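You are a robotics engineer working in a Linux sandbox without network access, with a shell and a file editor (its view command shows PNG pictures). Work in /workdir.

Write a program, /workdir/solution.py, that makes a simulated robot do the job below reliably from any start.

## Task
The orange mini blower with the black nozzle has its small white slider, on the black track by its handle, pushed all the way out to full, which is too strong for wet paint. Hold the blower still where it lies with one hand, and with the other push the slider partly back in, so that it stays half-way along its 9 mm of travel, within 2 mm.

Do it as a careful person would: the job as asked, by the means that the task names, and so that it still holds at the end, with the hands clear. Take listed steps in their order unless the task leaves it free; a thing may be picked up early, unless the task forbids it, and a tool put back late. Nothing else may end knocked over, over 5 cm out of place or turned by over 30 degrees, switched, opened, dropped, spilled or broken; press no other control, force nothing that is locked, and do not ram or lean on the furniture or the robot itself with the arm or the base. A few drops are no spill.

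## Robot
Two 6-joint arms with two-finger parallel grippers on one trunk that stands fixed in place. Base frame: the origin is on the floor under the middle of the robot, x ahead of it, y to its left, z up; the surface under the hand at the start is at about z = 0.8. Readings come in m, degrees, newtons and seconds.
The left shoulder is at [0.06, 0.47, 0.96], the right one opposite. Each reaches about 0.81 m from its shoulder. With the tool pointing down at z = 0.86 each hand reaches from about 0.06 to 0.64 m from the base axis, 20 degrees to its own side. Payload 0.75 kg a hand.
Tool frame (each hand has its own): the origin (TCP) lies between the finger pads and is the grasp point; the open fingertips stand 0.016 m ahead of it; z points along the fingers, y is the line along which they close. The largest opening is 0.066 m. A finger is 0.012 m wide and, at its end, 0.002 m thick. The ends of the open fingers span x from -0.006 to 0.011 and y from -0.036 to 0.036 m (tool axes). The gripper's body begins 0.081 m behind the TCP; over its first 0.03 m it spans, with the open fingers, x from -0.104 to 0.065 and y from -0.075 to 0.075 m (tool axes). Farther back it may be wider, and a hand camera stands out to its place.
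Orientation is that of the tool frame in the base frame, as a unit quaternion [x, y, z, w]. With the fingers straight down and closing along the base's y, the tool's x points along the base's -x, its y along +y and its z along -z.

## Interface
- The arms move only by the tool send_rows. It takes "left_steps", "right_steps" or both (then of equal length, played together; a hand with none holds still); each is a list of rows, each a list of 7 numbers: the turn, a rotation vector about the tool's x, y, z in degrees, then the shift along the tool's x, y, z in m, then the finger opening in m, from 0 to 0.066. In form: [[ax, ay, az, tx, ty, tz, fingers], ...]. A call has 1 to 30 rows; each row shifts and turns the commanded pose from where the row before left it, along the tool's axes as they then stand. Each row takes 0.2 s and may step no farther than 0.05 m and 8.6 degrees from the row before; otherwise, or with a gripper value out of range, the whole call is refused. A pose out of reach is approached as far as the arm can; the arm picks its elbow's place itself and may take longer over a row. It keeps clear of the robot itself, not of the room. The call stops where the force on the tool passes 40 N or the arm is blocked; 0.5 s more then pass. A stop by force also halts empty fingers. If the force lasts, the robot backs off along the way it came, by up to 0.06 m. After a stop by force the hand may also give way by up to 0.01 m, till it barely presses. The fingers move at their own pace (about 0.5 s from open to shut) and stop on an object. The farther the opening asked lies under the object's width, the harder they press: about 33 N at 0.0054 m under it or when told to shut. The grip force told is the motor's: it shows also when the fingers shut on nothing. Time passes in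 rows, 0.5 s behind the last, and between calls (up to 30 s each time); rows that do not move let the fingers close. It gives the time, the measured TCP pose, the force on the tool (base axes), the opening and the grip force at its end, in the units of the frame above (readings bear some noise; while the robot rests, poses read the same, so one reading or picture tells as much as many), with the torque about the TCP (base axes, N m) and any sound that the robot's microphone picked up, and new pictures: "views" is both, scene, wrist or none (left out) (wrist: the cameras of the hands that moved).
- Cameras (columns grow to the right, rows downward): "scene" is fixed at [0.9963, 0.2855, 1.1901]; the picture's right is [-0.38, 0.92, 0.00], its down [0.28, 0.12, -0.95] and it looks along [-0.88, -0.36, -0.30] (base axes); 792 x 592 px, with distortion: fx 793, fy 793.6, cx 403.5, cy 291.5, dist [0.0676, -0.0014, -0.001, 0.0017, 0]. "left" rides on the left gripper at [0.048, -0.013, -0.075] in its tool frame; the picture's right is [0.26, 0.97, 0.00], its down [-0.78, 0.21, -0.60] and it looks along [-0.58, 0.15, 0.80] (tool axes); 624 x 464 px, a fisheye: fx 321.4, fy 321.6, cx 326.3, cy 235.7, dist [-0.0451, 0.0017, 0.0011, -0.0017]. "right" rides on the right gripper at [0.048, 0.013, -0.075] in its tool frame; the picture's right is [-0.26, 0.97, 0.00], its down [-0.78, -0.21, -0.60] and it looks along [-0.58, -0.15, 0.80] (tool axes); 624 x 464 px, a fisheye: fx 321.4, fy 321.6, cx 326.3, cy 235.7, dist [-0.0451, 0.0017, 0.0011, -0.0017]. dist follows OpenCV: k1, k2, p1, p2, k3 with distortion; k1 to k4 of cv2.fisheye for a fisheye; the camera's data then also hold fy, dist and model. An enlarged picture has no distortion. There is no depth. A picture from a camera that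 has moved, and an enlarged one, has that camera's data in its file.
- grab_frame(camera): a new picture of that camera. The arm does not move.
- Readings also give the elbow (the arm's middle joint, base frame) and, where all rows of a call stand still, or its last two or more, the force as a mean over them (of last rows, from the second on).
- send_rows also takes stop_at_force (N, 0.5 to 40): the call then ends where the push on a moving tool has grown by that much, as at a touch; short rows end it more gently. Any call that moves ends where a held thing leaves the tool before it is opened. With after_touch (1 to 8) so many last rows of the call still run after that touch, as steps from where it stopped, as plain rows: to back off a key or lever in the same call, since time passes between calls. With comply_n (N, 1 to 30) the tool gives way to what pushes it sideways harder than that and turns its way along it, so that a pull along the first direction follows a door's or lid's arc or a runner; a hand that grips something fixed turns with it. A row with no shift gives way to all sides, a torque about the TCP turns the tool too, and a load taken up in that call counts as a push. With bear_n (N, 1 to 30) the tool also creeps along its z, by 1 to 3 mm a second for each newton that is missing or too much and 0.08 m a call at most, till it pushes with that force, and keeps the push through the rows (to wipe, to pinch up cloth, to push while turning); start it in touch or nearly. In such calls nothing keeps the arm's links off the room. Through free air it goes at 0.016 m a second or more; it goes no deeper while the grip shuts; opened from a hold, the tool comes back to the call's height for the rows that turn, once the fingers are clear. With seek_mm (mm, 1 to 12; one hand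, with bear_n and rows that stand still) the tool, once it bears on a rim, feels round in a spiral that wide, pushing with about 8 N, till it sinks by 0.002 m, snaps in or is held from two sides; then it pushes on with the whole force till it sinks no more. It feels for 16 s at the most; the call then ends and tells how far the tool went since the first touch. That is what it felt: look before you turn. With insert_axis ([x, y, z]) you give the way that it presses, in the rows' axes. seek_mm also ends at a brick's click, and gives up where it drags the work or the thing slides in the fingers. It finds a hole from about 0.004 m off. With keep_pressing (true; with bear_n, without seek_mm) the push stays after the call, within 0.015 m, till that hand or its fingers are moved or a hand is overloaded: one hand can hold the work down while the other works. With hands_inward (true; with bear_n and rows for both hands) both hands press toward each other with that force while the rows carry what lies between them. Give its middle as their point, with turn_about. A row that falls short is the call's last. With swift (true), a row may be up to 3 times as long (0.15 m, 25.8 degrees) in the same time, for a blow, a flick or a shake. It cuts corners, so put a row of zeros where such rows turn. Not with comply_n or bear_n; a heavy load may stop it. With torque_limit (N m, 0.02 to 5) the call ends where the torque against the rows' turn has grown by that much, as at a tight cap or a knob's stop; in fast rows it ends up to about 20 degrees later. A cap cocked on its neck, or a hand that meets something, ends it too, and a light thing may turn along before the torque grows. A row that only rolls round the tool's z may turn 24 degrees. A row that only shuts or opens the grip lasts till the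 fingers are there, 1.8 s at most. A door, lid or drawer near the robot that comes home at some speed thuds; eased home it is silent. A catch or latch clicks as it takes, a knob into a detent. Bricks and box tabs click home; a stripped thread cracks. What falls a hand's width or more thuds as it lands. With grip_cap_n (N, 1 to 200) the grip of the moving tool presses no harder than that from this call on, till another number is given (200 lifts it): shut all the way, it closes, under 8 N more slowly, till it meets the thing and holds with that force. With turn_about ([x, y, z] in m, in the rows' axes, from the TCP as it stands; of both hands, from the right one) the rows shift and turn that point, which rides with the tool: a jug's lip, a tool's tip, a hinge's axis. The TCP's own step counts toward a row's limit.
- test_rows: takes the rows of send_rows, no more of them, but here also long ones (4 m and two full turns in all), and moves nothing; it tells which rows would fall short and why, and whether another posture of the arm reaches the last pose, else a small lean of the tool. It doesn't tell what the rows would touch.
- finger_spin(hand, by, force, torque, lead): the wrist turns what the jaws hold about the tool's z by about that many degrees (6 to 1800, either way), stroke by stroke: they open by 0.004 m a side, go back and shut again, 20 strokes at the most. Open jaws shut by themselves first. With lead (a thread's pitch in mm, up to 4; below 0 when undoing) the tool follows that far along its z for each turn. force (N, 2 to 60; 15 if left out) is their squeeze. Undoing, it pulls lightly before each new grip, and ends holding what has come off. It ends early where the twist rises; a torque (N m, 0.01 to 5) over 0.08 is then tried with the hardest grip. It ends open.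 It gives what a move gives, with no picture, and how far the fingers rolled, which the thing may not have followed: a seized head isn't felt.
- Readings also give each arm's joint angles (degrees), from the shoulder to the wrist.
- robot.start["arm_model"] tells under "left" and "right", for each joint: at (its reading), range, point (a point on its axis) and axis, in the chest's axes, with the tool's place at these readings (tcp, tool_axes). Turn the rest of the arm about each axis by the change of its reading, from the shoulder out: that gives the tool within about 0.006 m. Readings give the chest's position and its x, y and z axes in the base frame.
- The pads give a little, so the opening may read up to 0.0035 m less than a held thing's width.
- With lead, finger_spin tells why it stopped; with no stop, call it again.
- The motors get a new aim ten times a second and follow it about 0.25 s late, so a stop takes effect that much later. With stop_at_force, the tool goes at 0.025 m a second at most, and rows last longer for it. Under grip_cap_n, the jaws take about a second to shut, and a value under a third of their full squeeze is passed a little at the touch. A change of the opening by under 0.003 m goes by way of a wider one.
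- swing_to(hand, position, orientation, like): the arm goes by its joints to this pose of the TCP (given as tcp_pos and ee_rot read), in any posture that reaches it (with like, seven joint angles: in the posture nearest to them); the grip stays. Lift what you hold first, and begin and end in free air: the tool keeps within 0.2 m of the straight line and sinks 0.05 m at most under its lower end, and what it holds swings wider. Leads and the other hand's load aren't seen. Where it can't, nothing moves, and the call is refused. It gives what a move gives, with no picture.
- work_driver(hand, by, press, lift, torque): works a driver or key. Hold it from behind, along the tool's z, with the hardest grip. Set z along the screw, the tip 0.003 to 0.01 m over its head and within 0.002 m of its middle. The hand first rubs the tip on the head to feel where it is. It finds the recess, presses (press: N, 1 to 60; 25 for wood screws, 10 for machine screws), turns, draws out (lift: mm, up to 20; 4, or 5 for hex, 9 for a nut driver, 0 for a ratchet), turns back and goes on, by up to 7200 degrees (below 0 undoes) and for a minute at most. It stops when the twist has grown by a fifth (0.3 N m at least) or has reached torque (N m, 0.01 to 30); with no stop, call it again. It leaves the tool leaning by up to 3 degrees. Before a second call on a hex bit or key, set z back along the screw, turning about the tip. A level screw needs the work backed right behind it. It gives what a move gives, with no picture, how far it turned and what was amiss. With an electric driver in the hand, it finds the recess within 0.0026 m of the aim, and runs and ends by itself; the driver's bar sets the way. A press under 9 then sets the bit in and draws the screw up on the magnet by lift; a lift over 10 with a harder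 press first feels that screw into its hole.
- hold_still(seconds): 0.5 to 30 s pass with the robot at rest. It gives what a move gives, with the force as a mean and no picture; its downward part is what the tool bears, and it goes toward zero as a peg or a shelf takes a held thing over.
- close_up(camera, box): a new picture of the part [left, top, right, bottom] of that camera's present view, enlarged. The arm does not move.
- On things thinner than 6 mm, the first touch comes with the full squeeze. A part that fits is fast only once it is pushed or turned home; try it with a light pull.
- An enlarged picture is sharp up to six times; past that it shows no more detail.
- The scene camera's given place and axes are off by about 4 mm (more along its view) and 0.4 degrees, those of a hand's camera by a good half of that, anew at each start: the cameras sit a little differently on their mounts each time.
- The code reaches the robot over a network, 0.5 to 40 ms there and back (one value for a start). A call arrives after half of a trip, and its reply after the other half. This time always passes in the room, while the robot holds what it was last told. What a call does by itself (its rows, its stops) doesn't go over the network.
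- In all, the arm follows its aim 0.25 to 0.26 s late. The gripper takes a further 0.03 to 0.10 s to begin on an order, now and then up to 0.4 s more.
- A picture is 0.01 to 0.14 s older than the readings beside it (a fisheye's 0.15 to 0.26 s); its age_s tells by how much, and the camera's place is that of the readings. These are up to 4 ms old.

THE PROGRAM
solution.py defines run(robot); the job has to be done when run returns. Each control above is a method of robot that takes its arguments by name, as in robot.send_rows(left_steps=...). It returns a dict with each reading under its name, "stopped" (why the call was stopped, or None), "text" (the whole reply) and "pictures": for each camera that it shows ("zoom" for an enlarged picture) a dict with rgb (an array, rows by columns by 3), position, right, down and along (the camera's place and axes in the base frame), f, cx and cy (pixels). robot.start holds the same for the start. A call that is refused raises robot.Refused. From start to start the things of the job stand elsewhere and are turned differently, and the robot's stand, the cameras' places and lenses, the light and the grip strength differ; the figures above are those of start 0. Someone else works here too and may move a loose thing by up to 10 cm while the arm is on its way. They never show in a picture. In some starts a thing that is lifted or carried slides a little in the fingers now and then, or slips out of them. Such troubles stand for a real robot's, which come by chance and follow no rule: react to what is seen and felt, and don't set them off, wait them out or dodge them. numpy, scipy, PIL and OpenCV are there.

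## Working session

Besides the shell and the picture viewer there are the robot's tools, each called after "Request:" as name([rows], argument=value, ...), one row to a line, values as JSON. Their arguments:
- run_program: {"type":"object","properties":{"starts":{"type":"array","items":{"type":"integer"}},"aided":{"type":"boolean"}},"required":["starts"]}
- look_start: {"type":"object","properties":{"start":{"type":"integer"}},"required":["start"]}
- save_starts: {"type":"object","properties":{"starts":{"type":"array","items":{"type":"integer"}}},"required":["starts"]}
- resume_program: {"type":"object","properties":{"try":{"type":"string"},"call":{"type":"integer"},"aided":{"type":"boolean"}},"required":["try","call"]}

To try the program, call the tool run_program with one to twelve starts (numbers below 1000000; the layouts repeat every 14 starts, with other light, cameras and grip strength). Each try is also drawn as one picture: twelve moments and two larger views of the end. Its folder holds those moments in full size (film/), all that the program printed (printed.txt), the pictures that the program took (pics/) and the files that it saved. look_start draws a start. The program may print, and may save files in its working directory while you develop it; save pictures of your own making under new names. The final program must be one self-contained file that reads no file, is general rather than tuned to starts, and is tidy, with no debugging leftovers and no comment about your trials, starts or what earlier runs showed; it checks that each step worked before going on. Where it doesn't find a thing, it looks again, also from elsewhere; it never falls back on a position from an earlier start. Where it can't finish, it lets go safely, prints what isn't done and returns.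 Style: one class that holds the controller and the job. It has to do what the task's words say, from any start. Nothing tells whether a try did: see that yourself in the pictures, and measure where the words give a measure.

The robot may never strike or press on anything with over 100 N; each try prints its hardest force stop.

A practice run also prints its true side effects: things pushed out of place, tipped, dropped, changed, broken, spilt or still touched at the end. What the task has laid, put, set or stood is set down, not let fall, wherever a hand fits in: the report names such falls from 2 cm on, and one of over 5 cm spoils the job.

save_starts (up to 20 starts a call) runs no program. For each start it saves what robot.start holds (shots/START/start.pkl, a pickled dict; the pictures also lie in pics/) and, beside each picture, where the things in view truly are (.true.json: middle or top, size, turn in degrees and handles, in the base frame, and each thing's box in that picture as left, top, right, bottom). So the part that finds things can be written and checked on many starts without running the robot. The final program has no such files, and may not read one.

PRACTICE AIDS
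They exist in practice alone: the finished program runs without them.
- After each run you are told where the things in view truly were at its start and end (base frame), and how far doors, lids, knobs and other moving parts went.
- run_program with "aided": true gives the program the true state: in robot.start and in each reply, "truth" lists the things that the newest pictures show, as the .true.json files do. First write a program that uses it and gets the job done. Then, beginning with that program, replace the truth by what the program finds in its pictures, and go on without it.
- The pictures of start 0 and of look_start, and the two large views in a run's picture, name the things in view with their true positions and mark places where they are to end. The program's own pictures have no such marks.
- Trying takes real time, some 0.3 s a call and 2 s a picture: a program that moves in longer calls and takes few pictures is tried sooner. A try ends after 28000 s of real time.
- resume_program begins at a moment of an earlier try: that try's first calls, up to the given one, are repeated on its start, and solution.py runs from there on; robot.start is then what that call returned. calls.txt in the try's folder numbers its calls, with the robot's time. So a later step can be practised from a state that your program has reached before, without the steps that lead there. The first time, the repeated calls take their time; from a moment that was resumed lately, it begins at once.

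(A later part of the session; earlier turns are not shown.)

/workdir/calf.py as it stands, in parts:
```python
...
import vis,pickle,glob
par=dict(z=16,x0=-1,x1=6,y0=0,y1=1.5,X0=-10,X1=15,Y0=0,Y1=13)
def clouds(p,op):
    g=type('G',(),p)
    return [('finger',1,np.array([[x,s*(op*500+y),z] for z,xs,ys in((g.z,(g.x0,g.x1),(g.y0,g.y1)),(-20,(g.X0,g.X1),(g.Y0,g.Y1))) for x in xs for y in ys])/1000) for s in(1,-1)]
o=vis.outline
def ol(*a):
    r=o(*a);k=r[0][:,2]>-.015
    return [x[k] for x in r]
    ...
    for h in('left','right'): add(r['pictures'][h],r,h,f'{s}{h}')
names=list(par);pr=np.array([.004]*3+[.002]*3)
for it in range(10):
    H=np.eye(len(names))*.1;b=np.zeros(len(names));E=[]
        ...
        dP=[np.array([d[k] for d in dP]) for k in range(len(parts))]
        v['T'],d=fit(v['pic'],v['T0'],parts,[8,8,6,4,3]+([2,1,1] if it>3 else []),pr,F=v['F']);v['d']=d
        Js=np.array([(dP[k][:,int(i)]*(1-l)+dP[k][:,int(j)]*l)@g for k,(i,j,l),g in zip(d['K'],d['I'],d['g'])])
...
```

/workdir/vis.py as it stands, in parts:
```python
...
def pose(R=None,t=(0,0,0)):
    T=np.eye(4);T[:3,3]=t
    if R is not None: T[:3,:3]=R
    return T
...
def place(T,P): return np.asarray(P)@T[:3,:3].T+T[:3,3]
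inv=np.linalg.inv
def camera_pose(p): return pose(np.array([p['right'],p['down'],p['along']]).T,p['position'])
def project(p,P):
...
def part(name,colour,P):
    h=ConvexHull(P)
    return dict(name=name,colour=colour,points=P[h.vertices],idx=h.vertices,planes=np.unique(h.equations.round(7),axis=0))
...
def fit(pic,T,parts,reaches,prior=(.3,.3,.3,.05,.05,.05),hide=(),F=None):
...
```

```bash
cd /workdir; python3 - <<'E'
s=open('calf.py').read()
s=s.replace("par=dict(z=16,x0=-1,x1=6,y0=0,y1=1.5,X0=-10,X1=15,Y0=0,Y1=13)","par=dict(x0=-1.5,x1=8.3,y0=0,y1=1.5,X0=-11,X1=16,Y1=13.6)")
s=s.replace("(g.z,","(16,").replace("(g.Y0,g.Y1)","(g.y0,g.Y1)")
s=s.replace("names=list(par);","""
def coarse(v):
    pic,T=v['pic'],v['T0'];P,N,K,I,uv=ol(pic,T,[part(*c) for c in clouds(par,v['op'])],pic['f']/80)
    px=pic['f']/100;G=cv2.GaussianBlur(v['F'][...,1],(0,0),.3*px)
    O=np.mgrid[-8:8.1:.8,-8:8.1:.8,-8:8.1:1].reshape(3,-1).T/1000
    q=project(pic,place(T,(O[:,None]+P).reshape(-1,3))).reshape(len(O),-1,2)
    a,b=[cv2.remap(G,(q+s*N*.7*px).astype(np.float32),None,1,borderMode=1) for s in(-1,1)]
    return T@pose(None,O[np.clip(a-b,0,.4).mean(1).argmax()])
for v in V:v['T']=coarse(v)
names=list(par);""").replace("fit(v['pic'],v['T0'],parts,[8,8,6,4,3]+([2,1,1] if it>3 else []),pr","fit(v['pic'],v['T'],parts,[2,1,1],pr*[.01,.01,.01,5,5,5]")
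s=s[:s.index('ims=[')]
open('calf.py','w').write(s)
E
python3 calf.py
cat > t2.py <<'E'
from vis import *
import pickle
S=np.array([[x,y,-93,20] for x in(-20,18) for y in(-62,-31,0,31,62)]+[[-88,y,-108,30] for y in(-12,12)]+[[-50,0,-125,30],[52,0,-86,27],[0,0,-130,38],[0,0,-165,32],[0,0,-200,35]])/1000
ims=[]
for s in(0,2,10):
    r=pickle.load(open(f'shots/{s}/start.pkl','rb'));p=r['pictures']['scene'];im=(255*(p['rgb'][...,::-1]/255)**.6).astype(np.uint8)
    for h in('left','right'):
        T=inv(camera_pose(p))@pose(Rot.from_quat(r[h+'_ee_rot']).as_matrix(),r[h+'_tcp_pos'])
        for c in np.vstack([S,[[.003,.033,.016,.002],[.003,-.033,.016,.002]]]):
            q=place(T,c[:3]);u=project(p,q)[0];cv2.circle(im,(int(u[0]),int(u[1])),int(c[3]*793/q[2]),(0,255,0),1)
    ims.append(im[:290,{0:180,2:200,10:200}[s]:][:,:560])
cv2.imwrite('v/a.png',np.hstack(ims))
E
python3 t2.py
```

```text
[0.06 0.14 0.08 0.02 0.04 0.18 0.03 0.05 0.04 0.03 0.32 0.04 0.09 0.03
 0.02 0.02 0.05 0.04 0.07 0.15 0.03 0.04 0.06 0.12 0.05 0.11 0.03 0.08
 0.04 0.06 0.07 0.06 0.07 0.03 0.05 0.15 0.05 0.07 0.03 0.07 0.08 0.12
 0.03 0.15 0.07 0.05 0.04 0.04 0.05 0.15 0.06 0.04 0.05 0.03 0.04 0.07
 0.04 0.03 0.09 0.07]
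{'x0': -1.82, 'x1': 7.8, 'y0': 2.86, 'y1': 0.14, 'X0': -13.23, 'X1': 15.88, 'Y1': 15.23}
start1/f66left [-0. -0. -0.] [ 1.   2.1 -0.4]
start1/f66right [ 0. -0. -0.] [ 2.7 -2.1 -4.4]
start13f66left [-0.  0. -0.] [ 1.5 -1.4  0.5]
start13f66right [ 0.  0. -0.] [ 0.7  1.2 -0.4]
start14f66left [-0. -0.  0.] [-2.4  1.2  3.1]
start14f66right [ 0.  0. -0.] [-0.7  4.9  3. ]
start4/f66left [-0. -0.  0.] [-1.  -1.9  3.2]
start4/f66right [ 0.  0. -0.] [ 4.4 -0.6 -3.9]
start4/wbright [0. 0. 0.] [ 4.3 -0.4 -4.4]
start4/wbright [ 0.  0. -0.] [ 4.5  0.1 -4.4]
start4/wbright [ 0.  0. -0.] [-2.3 -6.8 12.2]
start4/wbright [ 0.  0. -0.] [ 3.9 -0.5 -4.3]
start6/f66left [-0.  0.  0.] [0.  1.2 2.4]
start6/f66right [ 0. -0. -0.] [-2.1 -0.3 -0.8]
start6/wbright [ 0. -0. -0.] [-2.2 -0.3 -0.6]
start6/wbright [ 0. -0. -0.] [-1.6 -1.5 -0.3]
start6/wbright [ 0. -0.  0.] [ 0.1 -1.7 -0.7]
start6/wbright [ 0. -0.  0.] [-1.2  1.1 -0.5]
start7/f66left [-0.  0.  0.] [-0.3  0.3 -1.9]
start7/f66right [ 0.  0. -0.] [-3.7 -0.4  3. ]
1left [-0. -0. -0.] [ 1.1  1.9 -0.5]
1right [ 0.  0. -0.] [ 2.9 -2.3 -5. ]
4left [-0. -0. -0.] [-0.8 -2.2  2.7]
4right [ 0.  0. -0.] [ 4.7 -0.7 -4.4]
6left [-0.  0.  0.] [0.2 0.8 1.9]
6right [ 0. -0. -0.] [-1.7 -0.4 -1.3]
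[ 1.72549846e-07  1.35183357e-08 -3.69728920e-07  6.60339543e-06
 -4.01318030e-04 -7.99224253e-05] [1.37895313e-06 1.65018530e-07 1.90192576e-06 2.05274619e-03
 1.87166560e-03 2.59502847e-03] [2.12222824e-06 4.01864356e-07 3.40215854e-06 5.80387732e-03
 4.80481520e-03 5.24464731e-03]
```

View /workdir/v/a.png

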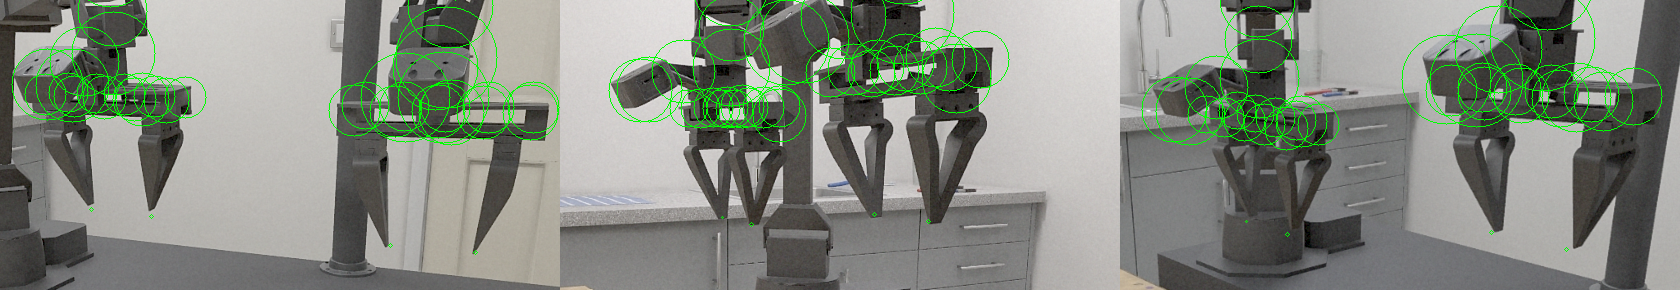

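```bash
cd /workdir; sed -i 's/(g.y0,g.Y1)/(g.Y0,g.Y1)/; s/X0=-11,X1=16,Y1=13.6/X0=-13,X1=16,Y0=3,Y1=15/; s/range(10):/range(14):/' calf.py; python3 calf.py | grep -v wbright; python3 - <<'E'
import cv2
from vis import *
import pickle
L=pickle.load(open('runs/002_start0/log.pkl','rb'));p=L[-1]['pictures']['zoom']['rgb'][280:380,270:380,::-1]
A=pickle.load(open('runs/003_start4/log.pkl','rb'));q=[r for t,r in A if t=='f66left'][0]['pictures']['zoom']['rgb'][...,::-1]
g=lambda a:(255*(cv2.resize(a,(400,400),interpolation=2)/255)**.5).astype(np.uint8)
cv2.imwrite('v/a.png',np.hstack([g(p),g(q[220:360,20:160]),g(q[320:460,450:590])]))
E
```

```text
[0.05 0.12 0.05 0.02 0.04 0.16 0.02 0.03 0.03 0.02 0.39 0.03 0.08 0.02
 0.01 0.02 0.04 0.04 0.07 0.06 0.04 0.04 0.08 0.11 0.07 0.09 0.03 0.05
 0.04 0.08 0.07 0.06 0.07 0.03 0.04 0.13 0.03 0.06 0.03 0.06 0.05 0.09
 0.03 0.13 0.06 0.04 0.05 0.03 0.03 0.15 0.02 0.03 0.05 0.02 0.05 0.07
 0.03 0.03 0.08 0.05]
{'x0': -1.77, 'x1': 8.13, 'y0': 0.13, 'y1': 1.75, 'X0': -14.27, 'X1': 15.43, 'Y0': 3.43, 'Y1': 17.12}
start1/f66left [ 0. -0. -0.] [ 0.9  2.2 -0.4]
start1/f66right [ 0. -0. -0.] [ 2.6 -2.2 -4.4]
start13f66left [ 0. -0. -0.] [ 1.4 -1.3  0.5]
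start13f66right [ 0.  0. -0.] [ 0.7  1.2 -0.4]
start14f66left [-0.  0.  0.] [-2.4  1.3  3.2]
start14f66right [ 0.  0. -0.] [-0.7  4.8  2.9]
start4/f66left [ 0. -0. -0.] [-1.  -1.9  3.3]
start4/f66right [-0.  0.  0.] [ 4.3 -0.6 -3.9]
start6/f66left [-0.  0.  0.] [-0.   1.3  2.4]
start6/f66right [-0.  0.  0.] [-2.1 -0.4 -0.8]
start7/f66left [-0.  0.  0.] [-0.4  0.3 -1.9]
start7/f66right [-0.  0.  0.] [-1.2  2.1 -3.5]
1left [ 0. -0. -0.] [ 1.   1.9 -0.6]
1right [ 0. -0. -0.] [ 2.8 -2.4 -5. ]
4left [ 0. -0. -0.] [-0.9 -2.1  2.7]
4right [-0.  0.  0.] [ 4.7 -0.8 -4.4]
6left [-0. -0.  0.] [0.1 0.9 2. ]
6right [-0. -0.  0.] [-1.7 -0.5 -1.2]
[ 6.18113385e-07 -1.90668433e-08 -9.61241986e-07 -4.74651155e-05
 -4.05356131e-04 -7.54733264e-05] [1.91598149e-06 3.12922039e-07 3.33272830e-06 2.06116769e-03
 1.87354213e-03 2.60477831e-03] [3.47652784e-06 7.72428994e-07 6.13667645e-06 5.90628696e-03
 4.78260238e-03 5.31367408e-03]
```

View /workdir/v/a.png

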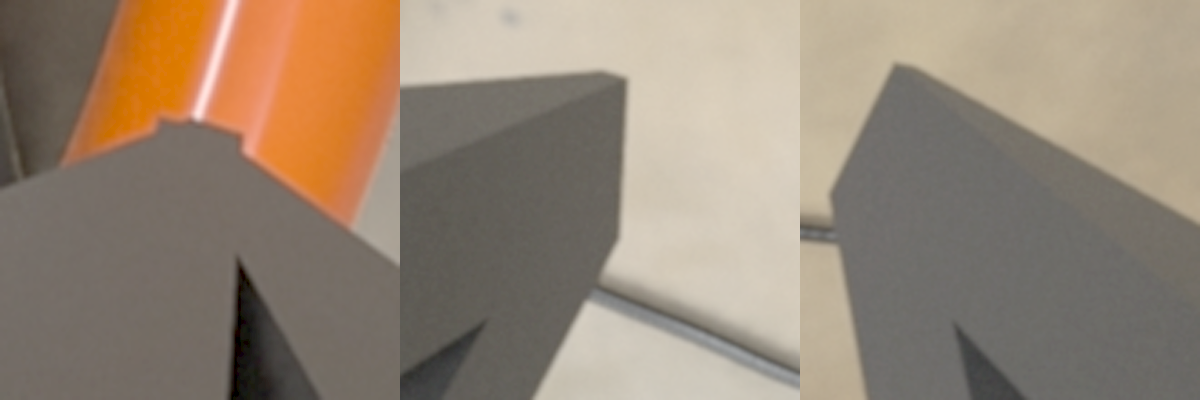

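```bash
cd /workdir; cat > core.py <<'E'
"""Set the mini blower's slider to half-way.

One hand grips the blower by its nozzle where it lies. The other sets an open fingertip behind the slider and
pushes by closing that finger, which moves far more finely than the arm. Both are steered by their own cameras:
the outlines of the blower and of the fingers are fitted to each picture.

Lengths are in metres, poses are 4 x 4 matrices. The blower's frame has its origin under the middle of the drum,
x along the slider's way out (toward the handle) and z up.
"""
from collections import namedtuple
from itertools import product

import cv2
import numpy as np
from numpy.linalg import inv, norm
from scipy.spatial import ConvexHull
from scipy.spatial.transform import Rotation

MM = 0.001
UP = np.array([0.0, 0.0, 1.0])
HANDS = ("left", "right")
TABLE_Z = 0.8

TRAVEL = 9 * MM
GOAL = TRAVEL / 2
TOLERANCE = 2 * MM
SLIDER_SHUT = np.array([38.1, 27.9, 41.9]) * MM  # the slider's middle when it is all the way in
SLIDER_HALF = np.array([6.1, 5.6, 4.0]) * MM
NOZZLE_Y, NOZZLE_Z = 18 * MM, 22.8 * MM

FULLY_OPEN = 0.066
TIP_Z = 0.016
STANDOFF = 4 * MM  # between the open fingertip and the slider before the push
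GRIP_N = 14

ORANGE, DARK, WHITE = range(3)
Part = namedtuple("Part", "colour points planes")  # a convex body
Fit = namedtuple("Fit", "pose share length")  # share and length of the outline that the picture confirms
Stance = namedtuple("Stance", "pose opening cost")  # a hand's pose in the blower's frame
Arm = namedtuple("Arm", "shoulder upper fore hand")


# ---------------------------------------------------------------- geometry

def pose(rotation=None, shift=(0, 0, 0)):
    matrix = np.eye(4)
    matrix[:3, 3] = shift
    if rotation is not None:
        matrix[:3, :3] = rotation
    return matrix


def turn(rotvec):
    return Rotation.from_rotvec(rotvec).as_matrix()


def turn_of(matrix):
    return Rotation.from_matrix(matrix[:3, :3]).as_rotvec()


def place(matrix, points):
    return np.asarray(points) @ matrix[:3, :3].T + matrix[:3, 3]


def unit(vector):
    return vector / norm(vector)


def excess(value, free, scale):
    """A cost that is nothing up to `free` and 1 at `scale` beyond it."""
    return np.maximum(0, (value - free) / scale) ** 2


# ---------------------------------------------------------------- shapes

def convex(colour, points):
    hull = ConvexHull(points)
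    return Part(colour, hull.points[hull.vertices], np.unique(hull.equations.round(7), axis=0))


def moved(part, matrix):
    return Part(part.colour, place(matrix, part.points), part.planes @ inv(matrix))


def ring(radius, height, count=48):
    angle = np.arange(count) * 2 * np.pi / count
    return np.c_[radius * np.cos(angle), radius * np.sin(angle), np.full(count, height)]


def rounded(corners, radius):
    ball = np.vstack([ring(np.cos(a), np.sin(a), 12) for a in np.radians(range(-90, 91, 30))])
    return (np.asarray(corners)[:, None] + radius * ball).reshape(-1, 3)


def rounded_box(middle, half, radius):
    return rounded(np.array(list(product((-1, 1), repeat=3))) * (np.array(half) - radius) + middle, radius)


def nozzle_radius(x):
    return np.interp(x, [-107.2 * MM, -40 * MM], [8.2 * MM, 15.3 * MM])


def blower_body():
    """Drum, grille, nozzle, track and the pieces of the handle."""
    drum = [ring(r, z) for r, z in ((32.8, 0), (37, 2.9), (37, 41.7), (35.6, 43.9), (28, 46.6))]
    nozzle = [ring(nozzle_radius(x), x, 24)[:, [2, 0, 1]] + [0, NOZZLE_Y, NOZZLE_Z] for x in (-0.1072, -0.04, -0.02)]
    handle = [(x, y, 22.9) for x, y in ((22, 28.6), (55.3, 30.7), (64.6, 24.7), (72, 0), (72.6, -20.2),
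                                        (61.7, -27.4), (42, -28.5), (22, -26.1))]
    return [convex(ORANGE, np.vstack(drum) * MM),
            convex(DARK, np.vstack([ring(26.7, 46.65), [0, 0, 46.6]]) * MM),
            convex(DARK, np.vstack(nozzle)),
            convex(DARK, rounded_box([44.1, 27.9, 31.7], [14.8, 7.8, 6], 2.8) * MM),
            *(convex(ORANGE, rounded(ends, 7.3) * MM) for ends in zip(handle, handle[1:]))]


BODY = blower_body()
SLIDER = convex(WHITE, rounded_box(SLIDER_SHUT, SLIDER_HALF, 1.6 * MM))


def slider_at(setting):
    return moved(SLIDER, pose(shift=[setting, 0, 0]))


def finger_section(z, side, opening, margin=0.0):
    """The corners of a finger's cross-section at the tool's z; the two on the gripping face come first."""
    tip, root = np.array([-1.8, 8.1, 0.1, 1.75]), np.array([-14.3, 15.4, 3.4, 17.1])
    x0, x1, y0, y1 = (tip + (root - tip) * (TIP_Z - z) / 0.036) * MM + margin * np.array([-1, 1, -1, 1])
    return np.array([[x, side * (opening / 2 + y), z + margin] for y in (y0, y1) for x in (x0, x1)])


def fingers(opening, margin=0.0):
    return [convex(DARK, np.vstack([finger_section(z, side, opening, margin) for z in (TIP_Z, -0.05)]))
            for side in (1, -1)]


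def finger_balls(opening):
    """Balls (x, y, z, radius) round both fingers, in the tool's frame."""
    one = np.array([[0, 1, 15, 2], [6.5, 1, 15, 2], [2, 3, 6, 7], [1, 7, -9, 12], [0, 12, -29, 19],
                    [-14, 13, -50, 19], [10, 13, -50, 19], [0, 13, -70, 22]]) * MM + [0, opening / 2, 0, 0]
    return np.vstack([one, one * [1, -1, 1, 1]])


HAND_BALLS = MM * np.array(
    [[x, y, -95, 20] for x in (-18, 18) for y in (-62, -31, 0, 31, 62)]
    + [[-85, -12, -116, 32], [-85, 12, -116, 32], [-48, 0, -128, 30], [48, 0, -86, 26],
       [0, 0, -130, 38], [0, 0, -165, 33], [0, 0, -200, 36]])


def placed_balls(matrix, balls):
    return np.c_[place(matrix, balls[:, :3]), balls[:, 3]]


def clearance(balls, others):
    apart = norm(balls[..., :, None, :3] - others[..., None, :, :3], axis=-1)
    return (apart - balls[..., :, None, 3] - others[..., None, :, 3]).min(axis=(-1, -2))


def clearance_from(part, balls):
    return ((balls[:, :3] @ part.planes[:, :3].T + part.planes[:, 3]).max(1) - balls[:, 3]).min()


# ---------------------------------------------------------------- pictures

def camera_pose(picture):
    return pose(np.array([picture["right"], picture["down"], picture["along"]]).T, picture["position"])


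def project(picture, points):
    """The pixels of points given in the camera's frame."""
    points, k = np.atleast_2d(points), picture.get("dist")
    if k is not None and picture.get("model") == "fisheye":
        radius = norm(points[:, :2], axis=1) + 1e-12
        angle = np.arctan2(radius, points[:, 2])
        flat = points[:, :2] * (angle * np.polyval([*k[3::-1], 1], angle ** 2) / radius)[:, None]
    else:
        flat = points[:, :2] / np.maximum(points[:, 2:], MM)
        if k is not None:
            r2 = (flat ** 2).sum(1, keepdims=True)
            skew = np.array([k[3], k[2]])
            radial = 1 + k[0] * np.minimum(r2, 1) + k[1] * np.minimum(r2, 1) ** 2
            flat = flat * (radial + 2 * (flat @ skew)[:, None]) + r2 * skew
    return flat * [picture["f"], picture.get("fy", picture["f"])] + [picture["cx"], picture["cy"]]


def in_picture(picture, pixels):
    return ((pixels > 3) & (pixels < np.array(picture["rgb"].shape[1::-1]) - 4)).all(-1)


def sample(image, pixels):
    return cv2.remap(image, np.clip(pixels, -1, 9999).astype(np.float32), None, cv2.INTER_LINEAR,
                     borderMode=cv2.BORDER_REPLICATE)


def with_cues(picture):
    """Adds how orange, how dark and how white each pixel is."""
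    r, g, b = cv2.GaussianBlur(np.asarray(picture["rgb"], np.float32), (0, 0), 0.8).transpose(2, 0, 1)
    return {**picture, "cues": np.dstack([2.5 * (r - g) / (r + g + 30), -0.9 * np.log(r + 30), np.log(b + 60)])}


def pixels_per_metre(picture, view):
    return picture["f"] / norm(view[:3, 3])


def ray_entry(part, eye, rays):
    """How far each unit ray runs before it enters the part."""
    middle = part.points.mean(0)
    near = norm(np.cross(rays, middle - eye), axis=1) < norm(part.points - middle, axis=1).max()
    slope = rays[near] @ part.planes[:, :3].T + 1e-12
    run = -(part.planes[:, :3] @ eye + part.planes[:, 3]) / slope
    enter, leave = np.where(slope < 0, run, 0).max(1), np.where(slope >= 0, run, np.inf).min(1)
    entry = np.full(len(rays), np.inf)
    entry[near] = np.where(enter < leave, enter, np.inf)
    return entry


def outline(picture, view, parts, covers, spacing):
    """Visible points of the parts' outlines, with their outward normals in the picture and their colours.

    `view` takes the parts' frame to the camera's; `covers` are further parts that may hide them.
    """
    points, normals, owner = [], [], []
    for index, part in enumerate(parts):
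        pixels = project(picture, place(view, part.points))
        first = cv2.convexHull(pixels.astype(np.float32), returnPoints=False)[:, 0]
        second = np.roll(first, -1)
        sides = pixels[second] - pixels[first]
        lengths = norm(sides, axis=1) + 1e-9
        starts = np.r_[0, np.cumsum(lengths)]
        stations = np.arange(0, starts[-1], max(spacing * pixels_per_metre(picture, view), starts[-1] / 500))
        side = np.searchsorted(starts, stations, side="right") - 1
        along = ((stations - starts[side]) / lengths[side])[:, None]
        points.append(part.points[first[side]] * (1 - along) + part.points[second[side]] * along)
        normals.append(sides[side, ::-1] * [1, -1] / lengths[side, None])
        owner.append(np.full(len(side), index))
    points, normals, owner = map(np.concatenate, (points, normals, owner))
    eye = inv(view)[:3, 3]
    distance = norm(points - eye, axis=1)
    entries = np.array([ray_entry(part, eye, (points - eye) / distance[:, None]) for part in [*parts, *covers]])
    entries[owner, np.arange(len(owner))] = np.inf
    colours = np.array([part.colour for part in [*parts, *covers]])
    blends_in = np.isfinite(entries.min(0)) & (colours[entries.argmin(0)] == colours[owner])
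    shown = (entries.min(0) > distance - 0.8 * MM) & ~blends_in
    shown &= in_picture(picture, project(picture, place(view, points)))
    return points[shown], normals[shown], colours[owner][shown]


def find_edges(picture, pixels, normals, colours, reach):
    """Where, along each normal, the part's colour ends (in pixels), and how clearly (0 to 1)."""
    offsets, rows = np.arange(-reach - 3.0, reach + 4), np.arange(len(pixels))
    profile = sample(picture["cues"], pixels[:, None] + offsets[:, None] * normals[:, None])[rows, :, colours]
    drop, offsets = (profile[:, :-4] + profile[:, 1:-3] - profile[:, 3:-1] - profile[:, 4:]) / 2, offsets[2:-2]
    best = (drop * (1 - 0.4 * np.abs(offsets) / reach))[:, 1:-1].argmax(1) + 1
    before, peak, after = (drop[rows, best + step] for step in (-1, 0, 1))
    fraction = np.clip((before - after) / np.minimum(2 * (before - 2 * peak + after), -1e-6), -1, 1)
    return offsets[best] + fraction, np.clip((peak - 0.1) / 0.25, 0, 1)


def edge_rates(picture, view, points, normals):
    """How many pixels each outline point moves along its normal for a metre along each of the parts' axes."""
    pixels = project(picture, place(view, points))
    return np.stack([((project(picture, place(view, points + 1e-5 * axis)) - pixels) * normals).sum(1) / 1e-5
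                     for axis in np.eye(3)], axis=1)


def best_shift(picture, view, edge, shifts):
    """Of these shifts of an outline, the one that lays it on the clearest edges."""
    points, normals, colours = edge
    width = max(1.5, 0.7 * MM * pixels_per_metre(picture, view))
    cue = cv2.GaussianBlur(picture["cues"][..., colours[0]], (0, 0), 0.4 * width)
    pixels = project(picture, place(view, (shifts[:, None] + points).reshape(-1, 3))).reshape(len(shifts), -1, 2)
    drop = sample(cue, pixels - width * normals) - sample(cue, pixels + width * normals)
    return shifts[np.clip(drop, 0, 0.4).mean(1).argmax()]


def refine_shift(picture, view, edge, shift, axes):
    """Improves a shift along the given axes; also tells which outline points the picture confirms."""
    points, normals, colours = edge
    slack = max(1.0, 0.3 * MM * pixels_per_metre(picture, view))
    rates = edge_rates(picture, view, points + shift, normals) @ axes.T
    for _ in range(6):
        pixels = project(picture, place(view, points + shift))
        miss, clarity = find_edges(picture, pixels, normals, colours, int(4 * slack))
        weighted = rates.T * clarity / (1 + (miss / slack) ** 2)
        shift = shift + np.linalg.solve(weighted @ rates + np.eye(len(axes)) / MM ** 2, weighted @ miss) @ axes
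    return shift, (clarity > 0.1) & (np.abs(miss) < 1.5 * slack)


def fit_fingers(picture, mount, opening):
    """Corrects `mount`, the tool's pose in its camera's frame, by the fingertips in the picture."""
    edge = outline(picture, mount, fingers(opening), [], 1.2 * MM)
    edge = [column[edge[0][:, 2] > -0.015] for column in edge]
    sides = [edge[0][:, 1] > 0, edge[0][:, 1] < 0]
    if min(side.sum() for side in sides) < 25:
        return Fit(mount, 0.0, 0.0)
    shift = best_shift(picture, mount, edge, np.mgrid[-9:9.1:0.9, -9:9.1:0.9, -10:10.1:1].reshape(3, -1).T * MM)
    shift, confirmed = refine_shift(picture, mount, edge, shift, np.eye(3))
    return Fit(mount @ pose(shift=shift), min(confirmed[side].mean() for side in sides), confirmed.sum() * 1.2 * MM)


def fit_blower(picture, view, covers, reaches_mm, tilt_doubt):
    """Improves `view`, the blower's pose in the camera's frame, seeking its edges ever more narrowly."""
    guess, spacing = view, 1.5 * MM
    prior = np.diag(np.array([tilt_doubt, tilt_doubt, 0.15, 0.02, 0.02, 0.01]) ** -2.0)
    for reach_mm in reaches_mm:
        points, normals, colours = outline(picture, view, BODY, covers, spacing)
        if len(points) < 40:
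            return Fit(guess, 0.0, 0.0)
        scale = pixels_per_metre(picture, view)
        reach = max(3, int(reach_mm * MM * scale))
        miss, clarity = find_edges(picture, project(picture, place(view, points)), normals, colours, reach)
        rates = edge_rates(picture, view, points, normals)
        rates = np.c_[np.cross(points, rates), rates]
        so_far = inv(guess) @ view
        pull, step = prior @ np.r_[turn_of(so_far), so_far[:3, 3]], np.zeros(6)
        for slack in reach / np.array([2, 3, 5, 5]):
            weighted = rates.T * clarity / (1 + ((miss - rates @ step) / slack) ** 2) / (3 * slack) ** 2
            step = np.linalg.solve(weighted @ rates + prior, weighted @ miss - pull)
        view = view @ pose(turn(step[:3]), step[3:])
    confirmed = (clarity > 0.1) & (np.abs(miss - rates @ step) < max(1.2, 0.6 * MM * scale))
    return Fit(view, confirmed.mean(), confirmed.sum() * spacing)


def convincing(fit):
    return fit.share > 0.6 and fit.length > 0.2


def read_slider(picture, view, covers, guess):
    """How far out the slider stands, or None if the picture doesn't show it."""
    along = np.eye(3)[:1]
    for _ in range(2):
        edge = outline(picture, view, [slider_at(guess)], [*BODY, *covers], 0.5 * MM)
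        if len(edge[0]) < 25:
            return None
        shift = best_shift(picture, view, edge, (np.arange(-MM, TRAVEL + MM, 0.2 * MM) - guess)[:, None] * along)
        shift, confirmed = refine_shift(picture, view, edge, shift, along)
        guess += shift[0]
    telling = np.abs(edge_rates(picture, view, *edge[:2])[:, 0])
    return guess if np.average(confirmed, weights=telling) > 0.4 else None


def search_blower(picture, camera, covers=()):
    """Seeks the blower anywhere on the table and turned any way; `covers` are in the camera's frame."""
    cell, half, slack, level = 2.5 * MM, 72, 22, TABLE_Z + 0.025
    ground = np.stack(np.meshgrid(np.arange(-0.1, 1.0, cell), np.arange(-0.9, 0.9, cell), [level]), -1)[:, :, 0]
    pixels = project(picture, place(inv(camera), ground.reshape(-1, 3))).reshape(*ground.shape[:2], 2)
    r, g, b = sample(cv2.blur(np.asarray(picture["rgb"], np.float32), (3, 3)), pixels).transpose(2, 0, 1)
    seen = in_picture(picture, pixels)
    orange = seen & (r - g > 0.3 * (r + g + 30)) & (g - b > 0.04 * r)
    _, _, stats, middles = cv2.connectedComponentsWithStats(cv2.dilate(orange.astype(np.uint8), np.ones((3, 3))))
    best = Fit(None, 0.0, 0.0)
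    for blob in 1 + np.argsort(-stats[1:, cv2.CC_STAT_AREA])[:4]:
        column, row = middles[blob].astype(int)
        area = np.s_[row - half - slack:row + half + slack + 1, column - half - slack:column + half + slack + 1]
        if stats[blob, cv2.CC_STAT_AREA] < 150 or orange[area].shape != (2 * (half + slack) + 1,) * 2:
            continue
        light = np.percentile(r[area][orange[area]], 70)
        kinds = np.select([~seen[area], orange[area], r[area] < 0.4 * light, b[area] > 0.8 * r[area]], [4, 0, 1, 2], 3)
        votes = np.float32([[1, -1, -1], [-0.3, 0.5, 0], [-0.5, -0.3, 3], [-0.7, -0.5, -1], [0, 0, 0]])[kinds]
        guesses = []
        for yaw in np.radians(range(0, 360, 10)):
            blower = pose(turn(yaw * UP), [*ground[row, column, :2], TABLE_Z])
            match = cv2.matchTemplate(votes, shadow(blower, camera[:3, 3], level, cell, half), cv2.TM_CCORR)
            _, score, _, spot = cv2.minMaxLoc(match)
            blower[:2, 3] += (np.array(spot) - slack) * cell
            guesses.append((score, inv(camera) @ blower))
        for _, view in sorted(guesses, key=lambda guess: -guess[0])[:4]:
            hiding = [slider_at(TRAVEL), *(moved(part, inv(view)) for part in covers)]
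            fit = fit_blower(picture, view, hiding, (8, 8, 6, 6, 4, 4, 3, 2, 1.5), 0.06)
            best = max(best, fit, key=lambda one: (convincing(one), one.share))
            if convincing(best) and best.share > 0.75:
                return best
    return best


def shadow(blower, eye, level, cell, half):
    """The blower's colours as cast from the eye on a level plane, in a square of cells round its origin."""
    image = np.zeros((2 * half + 1, 2 * half + 1, 3), np.float32)
    drum, grille, *rest = (moved(part, blower) for part in [*BODY, slider_at(TRAVEL)])
    for part in [*sorted([drum, *rest], key=lambda one: -norm(one.points.mean(0) - eye)), grille]:
        cast = eye + (part.points - eye) * (level - eye[2]) / np.minimum(part.points[:, 2:] - eye[2], -MM)
        cells = np.round((cast[:, :2] - blower[:2, 3]) / cell + half).astype(np.int32)
        cv2.fillConvexPoly(image, cv2.convexHull(cells), np.eye(3)[part.colour].tolist())
    return image


# ---------------------------------------------------------------- arms

def wrist_of(arm, tool):
    return tool[..., :3, 3] - arm.hand * tool[..., :3, 2]


def arm_angles(arm, wrist):
    """The arm's heading and the slopes of upper arm and forearm that bring the wrist there."""
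    x, y, z = np.moveaxis(wrist - arm.shoulder, -1, 0)
    span = np.sqrt(x * x + y * y + z * z)
    upper, fore = (np.arccos(np.clip((a * a + span * span - b * b) / (2 * a * span), -1, 1))
                   for a, b in ((arm.upper, arm.fore), (arm.fore, arm.upper)))
    return np.stack([np.arctan2(y, x), np.arcsin(z / span) + upper, np.arcsin(z / span) - fore], axis=-1)


def link_frame(heading, slope):
    return Rotation.from_euler("ZY", np.stack([heading, np.pi / 2 - slope], axis=-1))


def joints_of(arm, tool):
    """Heading, shoulder, elbow, forearm roll, wrist bend and wrist roll for one or many tool poses."""
    heading, upper, fore = np.moveaxis(arm_angles(arm, wrist_of(arm, tool)), -1, 0)
    wrist = (link_frame(heading, fore).inv() * Rotation.from_matrix(tool[..., :3, :3])).as_euler("ZYZ")
    return np.concatenate([np.stack([heading, upper, upper - fore], axis=-1), wrist], axis=-1)


def tool_of(arm, joints):
    upper, fore = link_frame(joints[0], joints[1]), link_frame(joints[0], joints[1] - joints[2])
    tool = fore * Rotation.from_euler("ZYZ", joints[3:])
    return pose(tool.as_matrix(),
                arm.shoulder + upper.apply(arm.upper * UP) + fore.apply(arm.fore * UP) + tool.apply(arm.hand * UP))


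def arm_balls(arm, tool, opening):
    """Balls round fingers, hand and forearm, in the base frame."""
    wrist = wrist_of(arm, tool)
    heading, _, slope = arm_angles(arm, wrist)
    along = np.array([np.cos(heading) * np.cos(slope), np.sin(heading) * np.cos(slope), np.sin(slope)])
    forearm = [[*(wrist - back * along), 0.036] for back in (0.045, 0.09, 0.135, 0.18)]
    return np.vstack([placed_balls(tool, np.vstack([finger_balls(opening), HAND_BALLS])), forearm])


def parked(arm, roll):
    """The tool pointing down, high above the table and near its own shoulder."""
    heading, upper, fore = arm_angles(arm, arm.shoulder + [0.25, -0.22 * np.sign(arm.shoulder[1]), 0.25])
    return tool_of(arm, [heading, upper, upper - fore, 0, np.pi / 2 + fore, roll])


def swing_path(arm, start, end, count):
    """Tool poses with the wrist on a straight line and its joints turning evenly."""
    wrists = np.linspace(wrist_of(arm, start), wrist_of(arm, end), count + 1)[1:]
    turns = np.linspace(joints_of(arm, start)[3:], joints_of(arm, end)[3:], count + 1)[1:]
    return [tool_of(arm, joints) for joints in np.c_[arm_angles(arm, wrists), turns]]


# ---------------------------------------------------------------- stances

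def backed_off(tool, distance):
    """The pose on the way to or from a stance: back along the fingers and somewhat upward."""
    return pose(tool[:3, :3], tool[:3, 3] + distance * unit(0.3 * UP - tool[:3, 2]))


def fingertip(tool, opening):
    """The pushing fingertip (its foremost x, middle y and lowest z in the blower's frame) and the way it closes."""
    side = np.sign(tool[0, 1])
    edges = [np.linspace(*finger_section(z, side, opening)[:2], 21) for z in (TIP_Z, TIP_Z - 6 * MM)]
    face = place(tool, np.linspace(*edges, 13).reshape(-1, 3))
    low = face[face[:, 2] < face[:, 2].min() + 3 * MM]
    return np.array([low[:, 0].min(), low[:, 1].mean(), low[:, 2].min()]), -side * tool[:3, 1]


def push_start(way, setting):
    """Where the open fingertip has to be to meet the slider's back low down and in the middle."""
    contact = SLIDER_SHUT + [SLIDER_HALF[0] + setting - MM, 0, -MM]
    return contact + way * (STANDOFF + MM) / way[0]


def push_stances():
    whole = convex(ORANGE, np.vstack([part.points for part in BODY]))
    stances = []
    for skew, rise, lean, side in product(range(-20, 51, 10), range(0, 41, 8), range(-56, 57, 8), (1, -1)):
        way, down = Rotation.from_euler("ZYX", [-skew, rise, lean], degrees=True).apply([[-1, 0, 0], [0, 0, -1]])
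        tool = pose(np.column_stack([np.cross(-side * way, down), -side * way, down]))
        tool[:3, 3] = push_start(way, TRAVEL) - fingertip(tool, FULLY_OPEN)[0]
        stroke = 2 * (STANDOFF + GOAL) / -way[0]
        swept = np.vstack([finger_balls(FULLY_OPEN), finger_balls(FULLY_OPEN - stroke)])
        room = clearance_from(BODY[0], placed_balls(tool, swept))
        if room > 4 * MM and clearance_from(whole, placed_balls(tool, HAND_BALLS)) > 0.015:
            cost = (skew / 30) ** 2 + excess(rise, 10, 12) + (lean / 45) ** 2 + excess(-room, -9 * MM, 4 * MM)
            stances.append(Stance(tool, FULLY_OPEN, cost))
    return stances


def hold_stances():
    whole = convex(ORANGE, np.vstack([part.points for part in BODY]))
    stances = []
    for x, roll, lean, side in product((-0.055, -0.068, -0.081), range(-56, 57, 8), range(-40, 57, 8), (1, -1)):
        across, down = Rotation.from_euler("XY", [roll, -lean], degrees=True).apply([[0, side, 0], [0, 0, -1]])
        tool = pose(np.column_stack([np.cross(across, down), across, down]))
        depth = np.interp(abs(roll), [0, 56], [9 * MM, 5 * MM])
        tool[:3, 3] = [x, NOZZLE_Y, NOZZLE_Z] - place(tool, [3 * MM, 0, TIP_Z - depth])
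        for play in np.arange(13, 4, -1) * MM:
            opening = 2 * (nozzle_radius(x + 8 * MM) + play)
            if min(place(tool, finger_section(TIP_Z, s, opening))[:, 2].min() for s in (1, -1)) > 4.5 * MM:
                break
        room = clearance_from(BODY[0], placed_balls(tool, finger_balls(opening)))
        if room > 6 * MM and clearance_from(whole, placed_balls(tool, HAND_BALLS)) > 0.015:
            cost = (roll / 35) ** 2 + (lean / 45) ** 2 + excess(-play, -9 * MM, 4 * MM) + excess(-x, 0.055, 0.03)
            stances.append(Stance(tool, opening, cost + excess(-room, -12 * MM, 6 * MM)))
    return stances


def rank_stances(arm, blower, stances):
    """The stances that the arm reaches, the easiest first, and the balls round the arm in each."""
    tools = blower @ np.array([stance.pose for stance in stances])
    spare = arm.upper + arm.fore - norm(wrist_of(arm, tools) - arm.shoulder, axis=1)
    twist, bend, roll = np.abs(np.degrees(joints_of(arm, tools)[:, 3:])).T
    strain = (excess(-spare, -0.05, 0.018) + excess(-bend, -35, 12) + excess(bend, 105, 8) + excess(roll, 145, 12)
              + excess(twist, 60, 30))
    ranked = []
    for i in np.flatnonzero((spare > 0.008) & (bend > 14) & (bend < 120) & (roll < 165) & (twist < 120)):
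        body = placed_balls(tools[i], HAND_BALLS)
        height = body[:, 2] - body[:, 3] - blower[2, 3]
        beyond = body[:, 0] + body[:, 3] > blower[0, 3]
        if height.min() > 0.022:
            low = excess(-height, -0.095, np.where(beyond, 0.012, 0.04)).max()
            ranked.append(stances[i]._replace(cost=stances[i].cost + strain[i] + low))
    ranked = sorted(ranked, key=lambda stance: stance.cost)[:400]
    return ranked, np.float32([arm_balls(arm, blower @ stance.pose, stance.opening) for stance in ranked])


LOOK_FROM = 0.1


def way_in(arm, tool, opening):
    """Balls round the arm along its way from the parking place to where it first looks at the blower."""
    path = swing_path(arm, parked(arm, joints_of(arm, tool)[5]), backed_off(tool, LOOK_FROM), 8)
    return np.vstack([arm_balls(arm, step, opening) for step in path[2:]])


def best_pair(holder, pusher, blower, holds, pushes):
    """The cheapest hold and push stances that leave room between the arms, as (cost, hold, push)."""
    holds, hold_balls = rank_stances(holder, blower, holds)
    pushes, push_balls = rank_stances(pusher, blower, pushes)
    push_costs = np.array([push.cost for push in pushes])
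    best, ways = (np.inf, None, None), {}
    for hold, balls in zip(holds, hold_balls):
        count = np.searchsorted(push_costs, best[0] - hold.cost)
        if count == 0:
            break
        room = clearance(push_balls[:count], balls)
        costs = np.where(room > 0.012, hold.cost + push_costs[:count] + excess(-room, -0.04, 0.011), np.inf)
        for i in np.argsort(costs):
            if costs[i] >= best[0]:
                break
            if i not in ways:
                ways[i] = way_in(pusher, blower @ pushes[i].pose, FULLY_OPEN)
            passing = clearance(ways[i], balls)
            cost = costs[i] + excess(-passing, -0.06, 0.015)
            if passing > 0.03 and cost < best[0]:
                best = (cost, hold, pushes[i])
    return best
E
cat > tfind.py <<'E'
from core import *
import pickle,json,time,sys,glob
for s in sorted(int(d[6:]) for d in glob.glob('shots/*')):
    r=pickle.load(open(f'shots/{s}/start.pkl','rb'))
    b=[o for c in('scene','left','right') for o in json.load(open(f'shots/{s}/pics/000_{c}.true.json'))['things'] if o['name']=='mini blower'][0]
    T=pose(turn([0,0,np.radians(b['yaw'])]),[*b['centre'][:2],.8])@pose(None,[.011,0,0]);o=f'{s:2d}'
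    for c in('scene','left','right'):
        p=with_cues(r['pictures'][c]);C=camera_pose(p);t=time.process_time();cov=[]
        if c!='scene':
            M=inv(C)@pose(Rotation.from_quat(r[c+'_ee_rot']).as_matrix(),r[c+'_tcp_pos']);ff=fit_fingers(p,M,.066);cov=[moved(q,ff.pose) for q in fingers(.066,.002)]
        f=search_blower(p,C,cov)
        D=inv(T)@C@f.pose if f.pose is not None else np.eye(4)
        o+=f' | {"ok" if convincing(f) else "--"} {f.share:.2f} {f.length:.2f} {norm(D[:3,3])*1000:3.0f}mm {np.degrees(norm(turn_of(D))):3.0f}d'+(f' f{ff.share:.2f}' if cov else f' {time.process_time()-t:.1f}s')
    print(o)
E
python3 tfind.py
```

```text
 0 | ok 0.92 0.64   5mm   0d 0.4s | -- 0.48 0.23  16mm 171d f0.85 | -- 0.99 0.20  11mm   1d f0.88
 1 | ok 0.85 0.47   4mm   1d 0.3s | -- 0.81 0.14   5mm   1d f0.92 | -- 0.26 0.13  44mm 153d f0.86
 2 | ok 0.87 0.63   3mm   1d 0.3s | -- 0.52 0.25  24mm   1d f0.90 | -- 0.58 0.40  13mm   3d f0.82
 3 | ok 0.91 0.51   5mm   1d 0.3s | -- 0.00 0.00   0mm   0d f0.93 | ok 0.90 0.50  11mm   2d f0.76
 4 | ok 0.85 0.52   5mm   1d 0.3s | -- 0.37 0.02   7mm  69d f1.00 | ok 0.87 0.47  17mm   2d f0.80
 5 | ok 0.85 0.47   9mm   1d 0.3s | -- 0.23 0.07  57mm 116d f0.90 | ok 0.79 0.39  13mm   3d f0.98
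 6 | ok 0.87 0.51   7mm   0d 0.3s | ok 0.93 0.66   2mm   3d f0.92 | ok 0.89 0.71  18mm   4d f1.00
 7 | ok 0.85 0.51   5mm   1d 0.3s | -- 0.11 0.08  25mm 151d f0.93 | ok 0.96 0.77   7mm   2d f0.72
 8 | ok 0.95 0.52  13mm   0d 0.3s | ok 0.88 0.35  18mm   3d f0.90 | ok 0.99 0.21  13mm   5d f0.88
 9 | ok 0.89 0.58   2mm   1d 0.3s | -- 0.00 0.00   0mm   0d f0.90 | ok 0.95 0.76   9mm   2d f0.75
10 | ok 0.90 0.55   8mm   2d 0.3s | -- 0.31 0.23   9mm 103d f0.98 | -- 0.27 0.09  37mm 176d f0.80
11 | ok 0.88 0.55   3mm   1d 0.3s | ok 0.92 0.43  15mm   2d f0.98 | ok 0.79 0.54   6mm   4d f0.95
12 | ok 0.87 0.44   7mm   0d 0.3s | ok 0.94 0.49   8mm   2d f1.00 | ok 0.96 0.26  13mm   2d f0.85
13 | ok 0.86 0.58   7mm   0d 0.3s | ok 0.72 0.20  10mm   4d f0.93 | ok 0.91 0.58  11mm   3d f0.83
14 | ok 0.90 0.60  12mm   1d 0.3s | ok 0.92 0.74  16mm   3d f0.96 | ok 0.99 0.28  11mm   2d f0.77
15 | ok 0.90 0.54   3mm   1d 0.3s | ok 0.80 0.32   6mm   2d f0.93 | ok 0.91 0.32   4mm   5d f0.73
16 | ok 0.88 0.53   8mm   1d 0.3s | ok 0.79 0.37  15mm   2d f0.85 | ok 0.84 0.62  14mm   1d f0.93
17 | ok 0.93 0.63   4mm   0d 0.3s | -- 0.15 0.07  21mm  96d f1.00 | ok 0.79 0.55   6mm   2d f0.82
18 | ok 0.93 0.49   1mm   1d 0.3s | -- 0.55 0.44  11mm   6d f0.95 | ok 0.87 0.66  12mm   3d f0.98
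19 | ok 0.90 0.66   5mm   1d 0.3s | -- 0.56 0.33   8mm   4d f0.95 | ok 0.78 0.45  14mm   3d f0.98
```

```bash
cd /workdir; cat > tplan.py <<'E'
from core import *
import pickle,json,time,sys
t=time.time();H=hold_stances();P=push_stances();print(len(H),len(P),time.time()-t)
arms={h:Arm(np.array([.06,s*.47,.96]),.3059,.3,.2) for h,s in zip(HANDS,(1,-1))}
def obstacles(s):
    seen={}
    for k in(s,s+14):
      for c in ['scene','left','right']:
        try:
            for o in json.load(open(f'shots/{k}/pics/000_{c}.true.json'))['things']: seen[o['name']]=o
        except FileNotFoundError: pass
    d=np.array(seen['mouth tube']['centre'][:2])-[.621,.072];pts=[]
    for (x,y),sx,sy,a in(((.622,-.268),.387,.25,-105),((.595,.255),.1,.1,0),((.585,.385),.1,.1,0)):
        for k in np.linspace(.1,1,12): pts.append(place(pose(turn([0,0,np.radians(a)]),[x+d[0],y+d[1],.866]),ring(k,0,80)*[sx/2,sy/2,1]))
    pts=np.vstack(pts);return np.c_[pts,np.zeros(len(pts))]
def show(B,O,tag):
    t=time.time()
    c,hold,push,a,b=min([(*best_pair(arms[a],arms[b],B,H,P),a,b) for a,b in(HANDS,HANDS[::-1])],key=lambda x:x[0])
    if hold is None: return print(tag,'none')
    o=f'{tag} c={c:4.1f} hold {a[0]} x{hold.pose[0,3]*1000:.0f} roll{np.degrees(np.arcsin(abs(hold.pose[2,1]))):.0f} g{hold.opening*1000:.0f}'
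    w=fingertip(push.pose,.066)[1];o+=f' skew{np.degrees(np.arctan2(w[1],-w[0])):.0f} rise{np.degrees(np.arcsin(w[2])):.0f}';bl=[]
    for h,st in((a,hold),(b,push)):
        T=B@st.pose;q=np.degrees(joints_of(arms[h],T));bl.append(arm_balls(arms[h],T,st.opening));body=bl[-1][16:]
        o+=f' | tilt{np.degrees(np.arccos(-T[2,2])):.0f} r{norm(wrist_of(arms[h],T)-arms[h].shoulder):.3f} {q[3:].round().astype(int)} low{(body[:,2]-body[:,3]).min()*1000-800:.0f} obs{clearance(bl[-1],O)*1000:.0f}'
    print(o,f'gap{clearance(*bl)*1000:.0f} {time.time()-t:.1f}s')
if __name__=='__main__':
  for s in range(14):
    b=[o for o in json.load(open(f'shots/{s}/pics/000_scene.true.json'))['things'] if o['name']=='mini blower'][0]
    B=pose(turn([0,0,np.radians(b['yaw'])]),[*b['centre'][:2],.8])@pose(None,[.011,0,0])
    show(B,obstacles(s),f'{s:2d}')
E
python3 tplan.py
```

```text
864 1163 0.5456593036651611
 0 c= 2.1 hold r x-74 roll0 g52 skew20 rise16 | tilt24 r0.506 [ 20  44 132] low67 obs55 | tilt29 r0.476 [-16  35  -5] low96 obs115 gap36 0.2s
 1 c= 1.6 hold r x-72 roll8 g52 skew30 rise8 | tilt11 r0.549 [ 11  76 109] low92 obs47 | tilt25 r0.503 [ 19  45 117] low97 obs204 gap39 0.4s
 2 c= 5.6 hold r x-72 roll16 g52 skew-20 rise16 | tilt18 r0.569 [18 72 34] low81 obs36 | tilt35 r0.512 [14 31  7] low85 obs182 gap25 0.4s
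 3 c= 5.9 hold l x-85 roll40 g36 skew0 rise16 | tilt41 r0.571 [ -6  32 109] low40 obs171 | tilt29 r0.560 [ 28  84 106] low97 obs31 gap40 0.1s
 4 c= 1.9 hold l x-73 roll16 g52 skew-20 rise16 | tilt22 r0.556 [ -2  49 138] low75 obs176 | tilt29 r0.518 [ 31  70 113] low97 obs64 gap35 0.1s
 5 c= 6.5 hold l x-71 roll32 g42 skew20 rise8 | tilt32 r0.580 [  13   47 -114] low58 obs125 | tilt25 r0.479 [29 59 69] low97 obs54 gap40 0.3s
 6 c= 1.6 hold l x-72 roll16 g52 skew20 rise16 | tilt18 r0.543 [  10   54 -147] low81 obs167 | tilt29 r0.501 [31 68 41] low97 obs97 gap41 0.5s
 7 c= 3.3 hold r x-86 roll8 g50 skew-20 rise16 | tilt18 r0.553 [18 75 49] low83 obs10 | tilt29 r0.565 [  -4   48 -137] low97 obs141 gap38 0.2s
 8 c= 2.1 hold l x-74 roll16 g52 skew20 rise16 | tilt29 r0.560 [ 29  61 142] low62 obs247 | tilt16 r0.558 [16 76 -1] low118 obs102 gap39 0.2s
 9 c= 5.3 hold r x-59 roll0 g55 skew50 rise24 | tilt8 r0.467 [ 9 59 81] low95 obs35 | tilt46 r0.559 [ 34  34 -82] low73 obs181 gap46 0.1s
10 c= 1.9 hold r x-74 roll0 g52 skew20 rise16 | tilt24 r0.460 [ -18   35 -141] low67 obs215 | tilt22 r0.550 [ -23   71 -140] low110 obs61 gap37 0.7s
11 c= 2.0 hold r x-73 roll16 g52 skew-20 rise16 | tilt22 r0.468 [ -27   49 -148] low75 obs273 | tilt29 r0.539 [-25  86 -20] low97 obs115 gap35 1.1s
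12 c= 2.3 hold l x-72 roll24 g50 skew-20 rise16 | tilt25 r0.558 [  3  47 102] low69 obs226 | tilt29 r0.559 [26 89 96] low97 obs48 gap36 0.2s
13 c= 4.8 hold r x-85 roll8 g50 skew-20 rise16 | tilt11 r0.547 [10 77 11] low92 obs95 | tilt57 r0.558 [ 65  36 -65] low46 obs220 gap38 0.1s
```

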